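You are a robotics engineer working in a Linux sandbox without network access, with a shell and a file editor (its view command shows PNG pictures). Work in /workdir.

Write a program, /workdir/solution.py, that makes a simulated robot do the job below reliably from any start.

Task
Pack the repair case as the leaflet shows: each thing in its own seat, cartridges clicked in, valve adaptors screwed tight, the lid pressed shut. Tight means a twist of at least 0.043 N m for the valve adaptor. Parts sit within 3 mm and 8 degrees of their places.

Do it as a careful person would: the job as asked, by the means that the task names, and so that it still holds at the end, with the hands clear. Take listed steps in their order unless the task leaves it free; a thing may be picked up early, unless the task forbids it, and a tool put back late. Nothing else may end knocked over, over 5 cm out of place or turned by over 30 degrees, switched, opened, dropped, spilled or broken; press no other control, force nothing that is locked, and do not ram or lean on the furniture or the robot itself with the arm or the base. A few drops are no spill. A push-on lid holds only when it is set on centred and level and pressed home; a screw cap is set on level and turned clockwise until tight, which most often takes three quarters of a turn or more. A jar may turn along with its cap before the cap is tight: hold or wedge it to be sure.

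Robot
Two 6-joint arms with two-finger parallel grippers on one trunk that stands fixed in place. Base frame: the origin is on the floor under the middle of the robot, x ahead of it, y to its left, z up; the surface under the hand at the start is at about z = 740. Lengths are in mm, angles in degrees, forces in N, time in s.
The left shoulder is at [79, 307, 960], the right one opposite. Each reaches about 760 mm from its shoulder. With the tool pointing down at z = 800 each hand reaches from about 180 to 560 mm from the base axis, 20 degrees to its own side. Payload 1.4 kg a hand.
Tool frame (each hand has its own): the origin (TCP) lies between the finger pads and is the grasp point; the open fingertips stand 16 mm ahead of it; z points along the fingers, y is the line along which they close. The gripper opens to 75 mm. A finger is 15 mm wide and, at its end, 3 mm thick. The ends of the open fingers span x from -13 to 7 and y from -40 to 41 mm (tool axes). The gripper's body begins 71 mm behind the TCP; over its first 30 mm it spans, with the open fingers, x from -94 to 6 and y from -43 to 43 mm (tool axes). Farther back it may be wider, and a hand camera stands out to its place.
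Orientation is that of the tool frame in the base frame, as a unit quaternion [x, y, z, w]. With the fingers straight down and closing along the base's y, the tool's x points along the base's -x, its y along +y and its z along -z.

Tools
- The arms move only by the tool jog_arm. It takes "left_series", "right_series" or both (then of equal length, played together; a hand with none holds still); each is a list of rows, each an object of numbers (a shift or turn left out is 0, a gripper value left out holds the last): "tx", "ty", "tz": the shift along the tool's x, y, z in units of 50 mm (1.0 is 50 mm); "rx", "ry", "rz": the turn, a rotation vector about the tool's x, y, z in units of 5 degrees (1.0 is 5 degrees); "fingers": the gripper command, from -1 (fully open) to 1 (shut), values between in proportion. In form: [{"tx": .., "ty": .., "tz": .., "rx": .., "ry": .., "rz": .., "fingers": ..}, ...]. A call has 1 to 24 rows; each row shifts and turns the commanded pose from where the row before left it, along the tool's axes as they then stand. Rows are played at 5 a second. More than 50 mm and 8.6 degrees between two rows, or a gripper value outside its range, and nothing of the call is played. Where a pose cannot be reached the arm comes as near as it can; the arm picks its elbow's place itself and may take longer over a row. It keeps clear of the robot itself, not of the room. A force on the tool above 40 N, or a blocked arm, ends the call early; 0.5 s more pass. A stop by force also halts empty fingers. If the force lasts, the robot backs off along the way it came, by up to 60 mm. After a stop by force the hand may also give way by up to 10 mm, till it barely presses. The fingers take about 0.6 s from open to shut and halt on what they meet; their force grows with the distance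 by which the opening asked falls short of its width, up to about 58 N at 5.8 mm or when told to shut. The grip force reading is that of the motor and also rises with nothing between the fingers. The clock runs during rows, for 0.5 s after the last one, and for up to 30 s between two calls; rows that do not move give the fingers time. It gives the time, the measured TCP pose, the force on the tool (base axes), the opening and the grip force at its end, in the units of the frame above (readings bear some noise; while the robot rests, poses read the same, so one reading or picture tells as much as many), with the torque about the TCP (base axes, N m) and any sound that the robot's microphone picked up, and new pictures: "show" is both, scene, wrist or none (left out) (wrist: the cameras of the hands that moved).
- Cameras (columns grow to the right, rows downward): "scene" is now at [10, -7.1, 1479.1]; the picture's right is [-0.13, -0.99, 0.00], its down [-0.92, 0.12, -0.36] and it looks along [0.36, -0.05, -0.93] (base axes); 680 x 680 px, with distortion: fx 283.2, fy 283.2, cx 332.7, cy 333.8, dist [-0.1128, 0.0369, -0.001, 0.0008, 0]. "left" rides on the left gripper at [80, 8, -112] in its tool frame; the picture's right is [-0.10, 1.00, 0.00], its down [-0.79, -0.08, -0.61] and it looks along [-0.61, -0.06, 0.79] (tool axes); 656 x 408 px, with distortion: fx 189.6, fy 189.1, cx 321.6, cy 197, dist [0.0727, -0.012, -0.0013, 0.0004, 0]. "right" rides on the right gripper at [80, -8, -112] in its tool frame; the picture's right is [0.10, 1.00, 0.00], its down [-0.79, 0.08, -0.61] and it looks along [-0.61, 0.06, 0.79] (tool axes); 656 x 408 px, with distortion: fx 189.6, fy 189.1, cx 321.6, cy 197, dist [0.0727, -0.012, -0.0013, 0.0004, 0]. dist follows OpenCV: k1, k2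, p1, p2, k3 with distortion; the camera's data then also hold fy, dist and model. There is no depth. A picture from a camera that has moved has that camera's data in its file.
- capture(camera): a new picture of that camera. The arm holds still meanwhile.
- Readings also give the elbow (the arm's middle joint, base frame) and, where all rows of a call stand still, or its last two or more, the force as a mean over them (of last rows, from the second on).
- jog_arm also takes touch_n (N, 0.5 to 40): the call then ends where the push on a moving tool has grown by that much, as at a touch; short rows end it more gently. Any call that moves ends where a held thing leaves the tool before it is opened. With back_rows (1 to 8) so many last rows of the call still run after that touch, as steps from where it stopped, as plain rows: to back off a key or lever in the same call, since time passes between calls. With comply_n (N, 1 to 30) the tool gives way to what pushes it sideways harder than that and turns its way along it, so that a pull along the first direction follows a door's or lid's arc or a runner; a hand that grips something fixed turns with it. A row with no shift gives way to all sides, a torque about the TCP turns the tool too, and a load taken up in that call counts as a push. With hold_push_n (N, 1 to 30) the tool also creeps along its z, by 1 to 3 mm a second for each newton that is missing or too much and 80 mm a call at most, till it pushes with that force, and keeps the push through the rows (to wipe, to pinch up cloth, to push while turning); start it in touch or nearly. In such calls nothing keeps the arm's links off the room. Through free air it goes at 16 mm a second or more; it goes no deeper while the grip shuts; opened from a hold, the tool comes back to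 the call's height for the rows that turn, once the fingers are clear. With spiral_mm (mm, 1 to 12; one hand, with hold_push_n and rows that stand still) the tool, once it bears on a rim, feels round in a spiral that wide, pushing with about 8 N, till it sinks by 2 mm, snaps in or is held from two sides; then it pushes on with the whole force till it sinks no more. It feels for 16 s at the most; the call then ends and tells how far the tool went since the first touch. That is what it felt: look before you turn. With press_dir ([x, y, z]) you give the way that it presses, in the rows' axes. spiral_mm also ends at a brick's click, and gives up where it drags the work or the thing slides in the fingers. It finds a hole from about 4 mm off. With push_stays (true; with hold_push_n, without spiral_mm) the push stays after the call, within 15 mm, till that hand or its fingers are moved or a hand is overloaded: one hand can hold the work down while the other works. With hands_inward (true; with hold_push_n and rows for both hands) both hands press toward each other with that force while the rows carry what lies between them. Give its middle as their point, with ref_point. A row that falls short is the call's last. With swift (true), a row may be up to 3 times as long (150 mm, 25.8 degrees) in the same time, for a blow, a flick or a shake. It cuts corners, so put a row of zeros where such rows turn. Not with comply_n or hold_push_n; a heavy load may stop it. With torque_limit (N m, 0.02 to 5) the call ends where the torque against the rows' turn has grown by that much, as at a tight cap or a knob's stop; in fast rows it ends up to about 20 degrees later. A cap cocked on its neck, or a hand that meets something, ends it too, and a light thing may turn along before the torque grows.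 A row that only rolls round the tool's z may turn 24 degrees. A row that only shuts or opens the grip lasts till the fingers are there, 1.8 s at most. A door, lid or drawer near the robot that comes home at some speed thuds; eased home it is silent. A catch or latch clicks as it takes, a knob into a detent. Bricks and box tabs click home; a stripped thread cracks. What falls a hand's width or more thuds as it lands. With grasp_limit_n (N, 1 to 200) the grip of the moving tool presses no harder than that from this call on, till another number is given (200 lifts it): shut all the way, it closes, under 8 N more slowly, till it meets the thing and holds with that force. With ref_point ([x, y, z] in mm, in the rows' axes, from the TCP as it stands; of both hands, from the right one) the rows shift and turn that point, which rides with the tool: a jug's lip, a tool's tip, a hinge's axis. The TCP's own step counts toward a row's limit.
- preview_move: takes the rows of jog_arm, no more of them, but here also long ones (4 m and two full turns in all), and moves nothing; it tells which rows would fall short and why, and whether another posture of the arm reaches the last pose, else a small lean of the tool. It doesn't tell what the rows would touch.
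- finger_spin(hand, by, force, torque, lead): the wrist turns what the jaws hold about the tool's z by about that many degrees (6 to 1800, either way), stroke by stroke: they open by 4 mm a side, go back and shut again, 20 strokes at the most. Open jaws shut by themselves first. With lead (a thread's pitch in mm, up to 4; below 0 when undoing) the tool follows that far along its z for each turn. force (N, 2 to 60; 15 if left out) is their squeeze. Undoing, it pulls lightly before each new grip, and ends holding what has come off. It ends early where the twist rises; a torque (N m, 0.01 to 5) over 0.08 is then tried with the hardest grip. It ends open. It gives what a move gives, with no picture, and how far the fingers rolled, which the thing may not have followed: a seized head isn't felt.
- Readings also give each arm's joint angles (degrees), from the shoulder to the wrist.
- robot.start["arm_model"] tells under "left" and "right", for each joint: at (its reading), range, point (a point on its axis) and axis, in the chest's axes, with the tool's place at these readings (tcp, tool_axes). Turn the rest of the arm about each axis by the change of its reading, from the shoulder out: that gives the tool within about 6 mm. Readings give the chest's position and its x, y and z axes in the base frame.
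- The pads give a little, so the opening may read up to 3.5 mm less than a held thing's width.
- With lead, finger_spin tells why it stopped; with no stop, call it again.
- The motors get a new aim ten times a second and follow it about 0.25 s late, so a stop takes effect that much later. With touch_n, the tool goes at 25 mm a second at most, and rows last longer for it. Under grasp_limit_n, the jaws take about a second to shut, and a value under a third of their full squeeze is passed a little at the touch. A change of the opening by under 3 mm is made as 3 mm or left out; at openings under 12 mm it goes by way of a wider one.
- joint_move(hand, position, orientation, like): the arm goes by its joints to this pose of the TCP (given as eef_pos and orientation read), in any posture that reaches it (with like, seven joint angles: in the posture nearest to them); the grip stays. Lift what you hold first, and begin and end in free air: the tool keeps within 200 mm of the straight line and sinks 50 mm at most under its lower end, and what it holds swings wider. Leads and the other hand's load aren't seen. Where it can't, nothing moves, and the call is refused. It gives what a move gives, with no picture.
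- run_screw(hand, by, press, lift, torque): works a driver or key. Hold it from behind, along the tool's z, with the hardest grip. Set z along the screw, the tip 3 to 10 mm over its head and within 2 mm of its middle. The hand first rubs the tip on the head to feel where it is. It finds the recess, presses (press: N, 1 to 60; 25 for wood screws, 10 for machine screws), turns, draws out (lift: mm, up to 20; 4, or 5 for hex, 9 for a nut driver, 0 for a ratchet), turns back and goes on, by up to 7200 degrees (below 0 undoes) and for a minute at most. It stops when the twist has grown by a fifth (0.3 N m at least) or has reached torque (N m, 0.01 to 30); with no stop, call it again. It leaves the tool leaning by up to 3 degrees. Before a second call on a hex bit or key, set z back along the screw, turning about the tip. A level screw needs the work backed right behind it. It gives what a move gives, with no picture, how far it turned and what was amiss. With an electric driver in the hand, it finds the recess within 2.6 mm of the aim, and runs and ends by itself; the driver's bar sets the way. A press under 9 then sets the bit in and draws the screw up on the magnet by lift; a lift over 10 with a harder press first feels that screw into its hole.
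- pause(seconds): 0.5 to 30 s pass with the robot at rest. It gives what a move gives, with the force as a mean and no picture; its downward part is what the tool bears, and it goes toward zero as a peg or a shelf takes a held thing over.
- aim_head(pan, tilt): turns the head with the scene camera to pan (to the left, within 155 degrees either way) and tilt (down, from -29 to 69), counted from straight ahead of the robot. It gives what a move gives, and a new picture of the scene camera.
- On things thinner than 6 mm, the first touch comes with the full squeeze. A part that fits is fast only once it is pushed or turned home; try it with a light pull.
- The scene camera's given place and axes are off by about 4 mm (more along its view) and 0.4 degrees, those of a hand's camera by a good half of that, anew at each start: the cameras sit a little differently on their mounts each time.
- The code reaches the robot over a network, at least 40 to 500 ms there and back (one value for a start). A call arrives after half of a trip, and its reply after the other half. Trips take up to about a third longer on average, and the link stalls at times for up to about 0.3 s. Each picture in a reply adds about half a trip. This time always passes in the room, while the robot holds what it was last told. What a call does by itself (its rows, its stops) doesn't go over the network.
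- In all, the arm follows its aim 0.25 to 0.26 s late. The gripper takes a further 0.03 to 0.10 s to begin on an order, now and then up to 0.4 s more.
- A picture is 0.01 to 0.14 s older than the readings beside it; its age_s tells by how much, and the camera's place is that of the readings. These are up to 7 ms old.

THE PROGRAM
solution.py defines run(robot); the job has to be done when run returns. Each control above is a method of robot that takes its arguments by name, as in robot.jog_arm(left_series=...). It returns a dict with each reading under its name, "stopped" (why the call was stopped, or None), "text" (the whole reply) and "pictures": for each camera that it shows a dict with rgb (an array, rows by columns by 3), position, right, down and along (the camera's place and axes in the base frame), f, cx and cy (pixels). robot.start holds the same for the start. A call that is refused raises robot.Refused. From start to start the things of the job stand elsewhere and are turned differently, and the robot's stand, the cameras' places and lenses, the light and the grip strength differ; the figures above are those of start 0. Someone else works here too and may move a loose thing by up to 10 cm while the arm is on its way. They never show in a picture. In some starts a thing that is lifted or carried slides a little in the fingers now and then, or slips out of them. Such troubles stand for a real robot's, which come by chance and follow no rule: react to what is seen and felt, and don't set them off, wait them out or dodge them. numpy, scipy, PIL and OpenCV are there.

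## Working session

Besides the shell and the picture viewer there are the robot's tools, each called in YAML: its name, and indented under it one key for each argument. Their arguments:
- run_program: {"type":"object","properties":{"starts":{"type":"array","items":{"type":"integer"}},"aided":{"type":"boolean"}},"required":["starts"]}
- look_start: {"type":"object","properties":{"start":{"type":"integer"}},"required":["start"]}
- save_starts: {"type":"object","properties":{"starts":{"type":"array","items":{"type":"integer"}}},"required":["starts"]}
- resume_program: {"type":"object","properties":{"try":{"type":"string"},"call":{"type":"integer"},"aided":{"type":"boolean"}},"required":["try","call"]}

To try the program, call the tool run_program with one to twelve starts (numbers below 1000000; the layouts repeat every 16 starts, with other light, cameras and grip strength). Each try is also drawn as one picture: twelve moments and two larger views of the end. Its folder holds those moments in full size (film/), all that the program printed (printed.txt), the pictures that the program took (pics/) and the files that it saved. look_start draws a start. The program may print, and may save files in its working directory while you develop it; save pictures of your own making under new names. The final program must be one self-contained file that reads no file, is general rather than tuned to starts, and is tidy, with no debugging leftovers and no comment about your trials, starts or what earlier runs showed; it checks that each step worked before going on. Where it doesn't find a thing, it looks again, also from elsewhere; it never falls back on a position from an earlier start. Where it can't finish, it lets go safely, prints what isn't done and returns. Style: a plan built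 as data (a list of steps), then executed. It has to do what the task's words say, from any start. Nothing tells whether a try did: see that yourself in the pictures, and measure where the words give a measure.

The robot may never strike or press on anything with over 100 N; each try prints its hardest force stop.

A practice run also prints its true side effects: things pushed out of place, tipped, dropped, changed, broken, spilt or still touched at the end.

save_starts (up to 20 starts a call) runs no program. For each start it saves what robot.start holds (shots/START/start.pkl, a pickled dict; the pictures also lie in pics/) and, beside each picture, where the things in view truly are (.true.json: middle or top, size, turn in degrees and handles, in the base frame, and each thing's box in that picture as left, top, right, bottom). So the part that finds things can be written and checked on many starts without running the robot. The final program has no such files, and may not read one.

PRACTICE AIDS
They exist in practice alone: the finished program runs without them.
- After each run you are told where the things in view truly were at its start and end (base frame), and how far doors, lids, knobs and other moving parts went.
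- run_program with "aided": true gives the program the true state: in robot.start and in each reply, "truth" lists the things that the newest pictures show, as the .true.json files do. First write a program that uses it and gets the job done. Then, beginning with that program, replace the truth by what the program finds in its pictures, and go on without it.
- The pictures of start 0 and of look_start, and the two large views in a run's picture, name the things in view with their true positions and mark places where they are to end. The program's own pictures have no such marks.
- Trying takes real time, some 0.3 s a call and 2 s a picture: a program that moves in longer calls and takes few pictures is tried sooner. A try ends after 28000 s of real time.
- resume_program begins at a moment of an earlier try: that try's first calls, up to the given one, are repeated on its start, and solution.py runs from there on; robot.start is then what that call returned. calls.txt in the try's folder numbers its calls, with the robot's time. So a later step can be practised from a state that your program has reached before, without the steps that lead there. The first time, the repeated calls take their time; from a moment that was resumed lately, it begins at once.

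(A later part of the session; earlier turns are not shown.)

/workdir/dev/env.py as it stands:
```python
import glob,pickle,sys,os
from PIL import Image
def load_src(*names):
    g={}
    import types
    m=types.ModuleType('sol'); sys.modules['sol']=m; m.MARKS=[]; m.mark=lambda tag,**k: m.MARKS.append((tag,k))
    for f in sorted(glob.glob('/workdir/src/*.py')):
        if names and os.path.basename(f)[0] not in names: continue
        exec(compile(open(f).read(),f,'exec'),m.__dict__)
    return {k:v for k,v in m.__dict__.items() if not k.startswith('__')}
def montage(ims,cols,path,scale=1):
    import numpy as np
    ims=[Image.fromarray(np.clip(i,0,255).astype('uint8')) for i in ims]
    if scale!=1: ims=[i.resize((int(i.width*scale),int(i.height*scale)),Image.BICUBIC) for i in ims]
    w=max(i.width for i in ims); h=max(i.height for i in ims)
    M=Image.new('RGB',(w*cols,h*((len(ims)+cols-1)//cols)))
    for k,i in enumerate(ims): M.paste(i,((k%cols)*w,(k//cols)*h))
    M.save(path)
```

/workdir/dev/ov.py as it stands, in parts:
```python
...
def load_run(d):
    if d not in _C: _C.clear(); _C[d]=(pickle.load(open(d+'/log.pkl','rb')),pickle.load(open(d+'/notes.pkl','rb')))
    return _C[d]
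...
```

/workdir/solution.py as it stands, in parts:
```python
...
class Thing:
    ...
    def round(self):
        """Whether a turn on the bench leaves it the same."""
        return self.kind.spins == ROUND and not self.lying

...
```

View /workdir/v/fin.png

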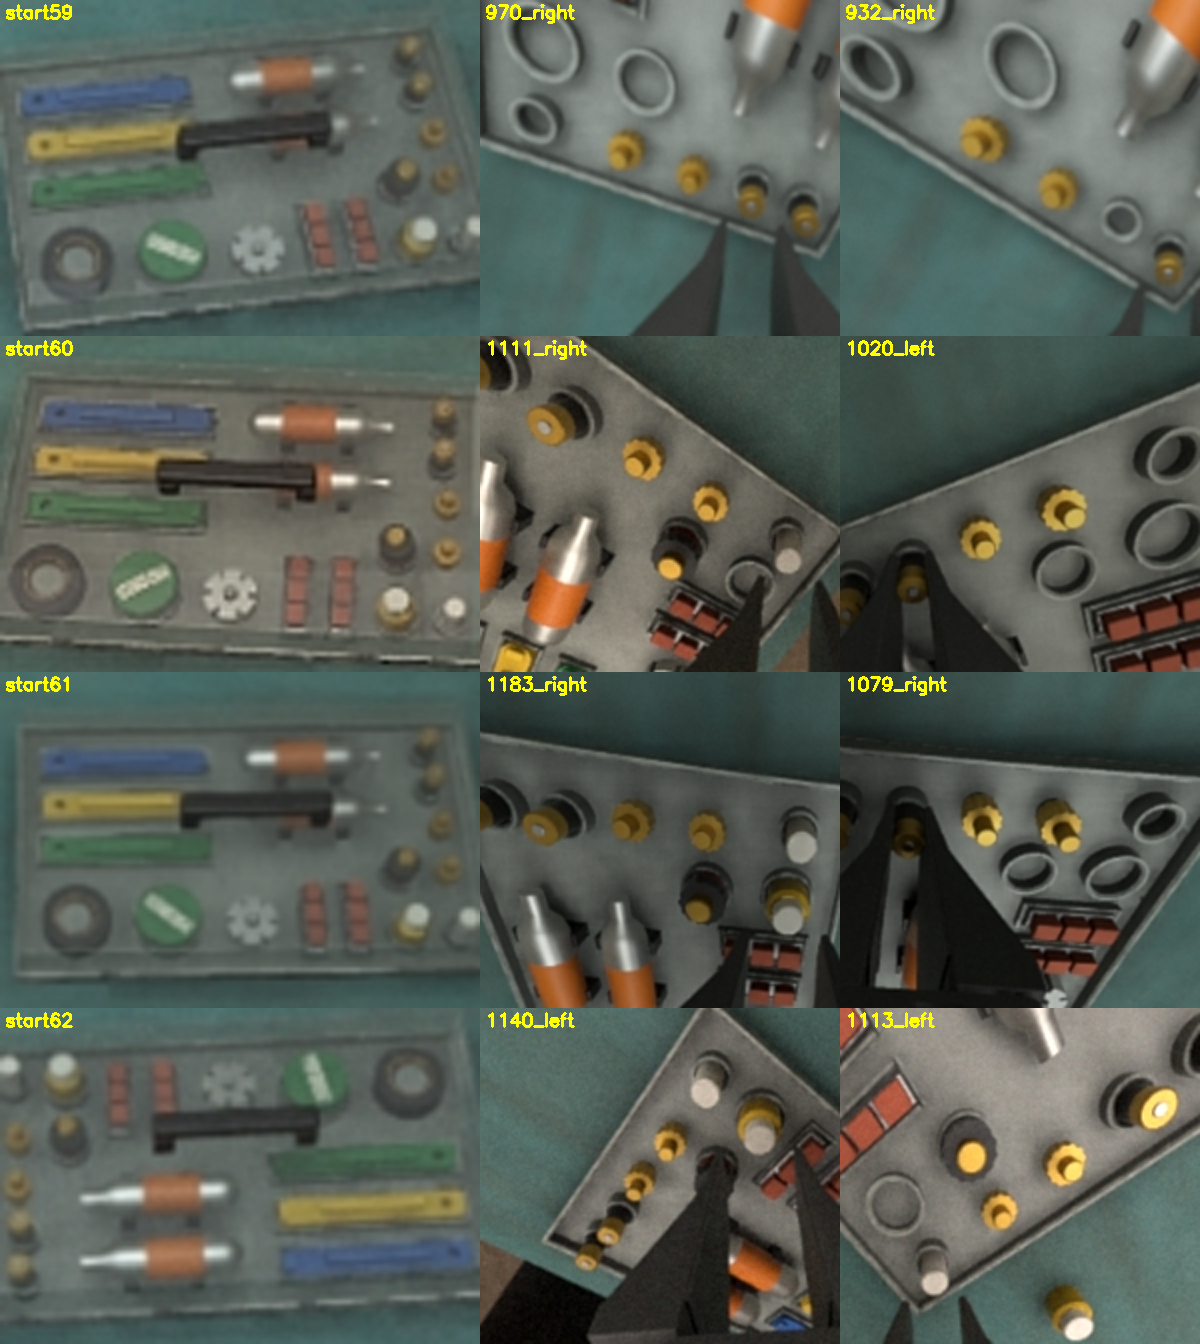

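```bash
cd /workdir/dev && cat > ch.py <<'E'
# true heights round the snaps and twists, in logged aided runs
from ov import *
import glob
for d in sorted(sum((glob.glob('../runs/'+p+'*') for p in ('029','030','031','032','033')),[])):
    try: log,notes=load_run(d)
    except Exception: continue
    def zs(r,w): return sorted((int(t['centre'][2]),t.get('tilt',0)) for t in r.get('truth',[]) if w in t['name'] and 'centre' in t)
    def last(w,n):
        return next((zs(l[2],w) for l in log[::-1] if isinstance(l[2],dict) and len(zs(l[2],w))>=n),None)
    kind=None; before=[]
    for t,i,m in notes:
        if t=='begin': kind=m['kind']
        if t=='sunk' and 'cartridge' in kind and zs(log[i][2],'cartridge'):
            snapped=any('snap' in str(l[2].get('heard')) for l in log[i-3:i+1] if isinstance(l[2],dict))
            before.append(zs(log[i][2],'cartridge')[-1][0])
    snaps=sum('snap' in str(l[2].get('heard')) for l in log if isinstance(l[2],dict))
    tw=[(round(m['turns'],1),round(abs(m['moment']))) for t,i,m in notes if t=='twist' and 'torque' in m['stopped']]
    print(d[-11:],'unsnapped',before,'end',last('cartridge',2),'snaps',snaps,'adaptors',[z for z,_ in last('adaptor',2) or []],'lid',[z for z,_ in last('lid',1) or []],'stops',tw)
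E
python3 ch.py | fold -w 220; for s in 55 61; do echo $s; cat ../runs/03[67]_start$s/printed.txt; done; cd ..; diff solution.py runs/037_start62/solution.py && diff solution.py runs/035_start50/solution.py && echo "solution.py = the tried file"; grep -n -i "open(\|pickle\|truth\|debug\|TODO\|import \|start [0-9]\|trial\|#" solution.py | cut -c1-150
```

```text
029_start27 unsnapped [759, 759] end [(759, 0), (759, 1)] snaps 3 adaptors [] lid [777] stops [(np.float64(6.1), 15), (np.float64(6.2), 13), (np.float64(6.0), 14), (np.float64(6.2), 15)]
029_start28 unsnapped [759, 759] end [(759, 0), (759, 1)] snaps 3 adaptors [] lid [] stops [(np.float64(6.1), 13), (np.float64(6.1), 15), (np.float64(6.1), 15), (np.float64(6.1), 19)]
029_start29 unsnapped [759, 759] end [(759, 0), (759, 1)] snaps 3 adaptors [] lid [] stops [(np.float64(6.1), 13), (np.float64(6.1), 11), (np.float64(6.1), 17), (np.float64(6.1), 18)]
029_start39 unsnapped [759, 766, 767, 759] end [(759, 1), (759, 2)] snaps 3 adaptors [760, 765] lid [771] stops [(np.float64(6.2), 14), (np.float64(6.2), 17), (np.float64(6.1), 18), (np.float64(6.1), 13)]
030_start30 unsnapped [] end [(759, 2), (759, 2)] snaps 3 adaptors [] lid [] stops [(np.float64(6.1), 15), (np.float64(6.1), 16), (np.float64(6.4), 13), (np.float64(6.4), 15)]
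030_start31 unsnapped [759, 759] end [(759, 1), (759, 2)] snaps 3 adaptors [] lid [] stops [(np.float64(6.2), 14), (np.float64(6.2), 19), (np.float64(6.2), 15), (np.float64(6.2), 19)]
030_start33 unsnapped [759] end [(759, 1), (759, 1)] snaps 3 adaptors [] lid [] stops [(np.float64(6.2), 15), (np.float64(6.2), 13), (np.float64(6.0), 15), (np.float64(6.0), 17)]
030_start58 unsnapped [759] end [(759, 0), (759, 1)] snaps 3 adaptors [] lid [] stops [(np.float64(6.1), 16), (np.float64(6.1), 14), (np.float64(6.1), 12), (np.float64(6.2), 15)]
031_start32 unsnapped [759] end [(759, 1), (759, 1)] snaps 3 adaptors [] lid [] stops [(np.float64(6.9), 13), (np.float64(6.9), 12), (np.float64(7.0), 15), (np.float64(7.0), 15)]
031_start34 unsnapped [759, 759] end [(759, 0), (759, 1)] snaps 3 adaptors [] lid [] stops [(np.float64(6.2), 17), (np.float64(6.2), 13), (np.float64(6.2), 12), (np.float64(6.2), 13)]
031_start35 unsnapped [759, 759] end [(759, 1), (759, 1)] snaps 3 adaptors [] lid [] stops [(np.float64(6.1), 17), (np.float64(6.1), 15), (np.float64(6.1), 16), (np.float64(6.1), 12)]
031_start36 unsnapped [759, 759] end [(759, 0), (759, 30)] snaps 3 adaptors [] lid [] stops [(np.float64(6.1), 18), (np.float64(6.2), 13), (np.float64(6.1), 8), (np.float64(6.1), 16)]
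032_start37 unsnapped [759] end [(759, 0), (759, 0)] snaps 3 adaptors [] lid [] stops [(np.float64(6.2), 19), (np.float64(6.2), 16), (np.float64(6.2), 15), (np.float64(6.2), 18)]
032_start38 unsnapped [] end [(759, 0), (759, 68)] snaps 3 adaptors [] lid [] stops [(np.float64(6.0), 14), (np.float64(6.0), 15), (np.float64(0.1), 6), (np.float64(6.1), 16), (np.float64(6.1), 17)]
032_start40 unsnapped [759, 759, 759] end [(759, 0), (759, 0)] snaps 3 adaptors [] lid [] stops [(np.float64(6.1), 18), (np.float64(6.1), 15), (np.float64(6.5), 15), (np.float64(6.5), 13)]
032_start41 unsnapped [759, 759] end [(759, 1), (759, 1)] snaps 3 adaptors [] lid [] stops [(np.float64(6.2), 14), (np.float64(6.2), 15), (np.float64(6.2), 14), (np.float64(6.2), 15)]
033_start40 unsnapped [759] end [(759, 0), (759, 2)] snaps 3 adaptors [] lid [] stops [(np.float64(6.1), 11), (np.float64(6.1), 15), (np.float64(6.0), 16), (np.float64(6.0), 16)]
033_start43 unsnapped [] end [(11, 68), (759, 2)] snaps 2 adaptors [] lid [] stops [(np.float64(6.1), 18), (np.float64(6.1), 20), (np.float64(6.1), 20), (np.float64(6.1), 19)]
033_start44 unsnapped [759] end [(759, 0), (759, 1)] snaps 3 adaptors [] lid [] stops [(np.float64(6.2), 16), (np.float64(6.2), 19), (np.float64(6.1), 22), (np.float64(6.1), 20)]
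033_start45 unsnapped [759, 759] end [(759, 0), (759, 1)] snaps 3 adaptors [] lid [] stops [(np.float64(6.2), 15), (np.float64(6.2), 14), (np.float64(6.2), 15), (np.float64(6.2), 15)]
55
The case is packed and shut.
61
lay in rim tape: the rim tape does not go into its seat
lay in rim tape: the rim tape cannot be brought over its seat
press on lid: the lid has left the fingers
The case is packed and shut.
solution.py = the tried file
7:import itertools
8:import math
9:from dataclasses import dataclass, field
11:import cv2
12:import numpy as np
13:from scipy.optimize import least_squares
14:from scipy.spatial.transform import Rotation
23:# ---------------------------------------------------------------- poses
102:# ---------------------------------------------------------------- shapes
186:# ---------------------------------------------------------------- the arms' build
253:# ---------------------------------------------------------------- pictures
404:# ---------------------------------------------------------------- matching drawings to pictures
547:# ---------------------------------------------------------------- the case
631:# ---------------------------------------------------------------- the things to pack
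800:# ---------------------------------------------------------------- finding things in a picture
1016:# ---------------------------------------------------------------- the arms
1282:# ---------------------------------------------------------------- room to move
1359:# ---------------------------------------------------------------- where the hands truly are
1416:# ---------------------------------------------------------------- choosing grasps
1567:# ---------------------------------------------------------------- bringing things within reach
1707:# ---------------------------------------------------------------- what is on the bench
1846:# ---------------------------------------------------------------- taking and placing
2423:# ---------------------------------------------------------------- the job
```

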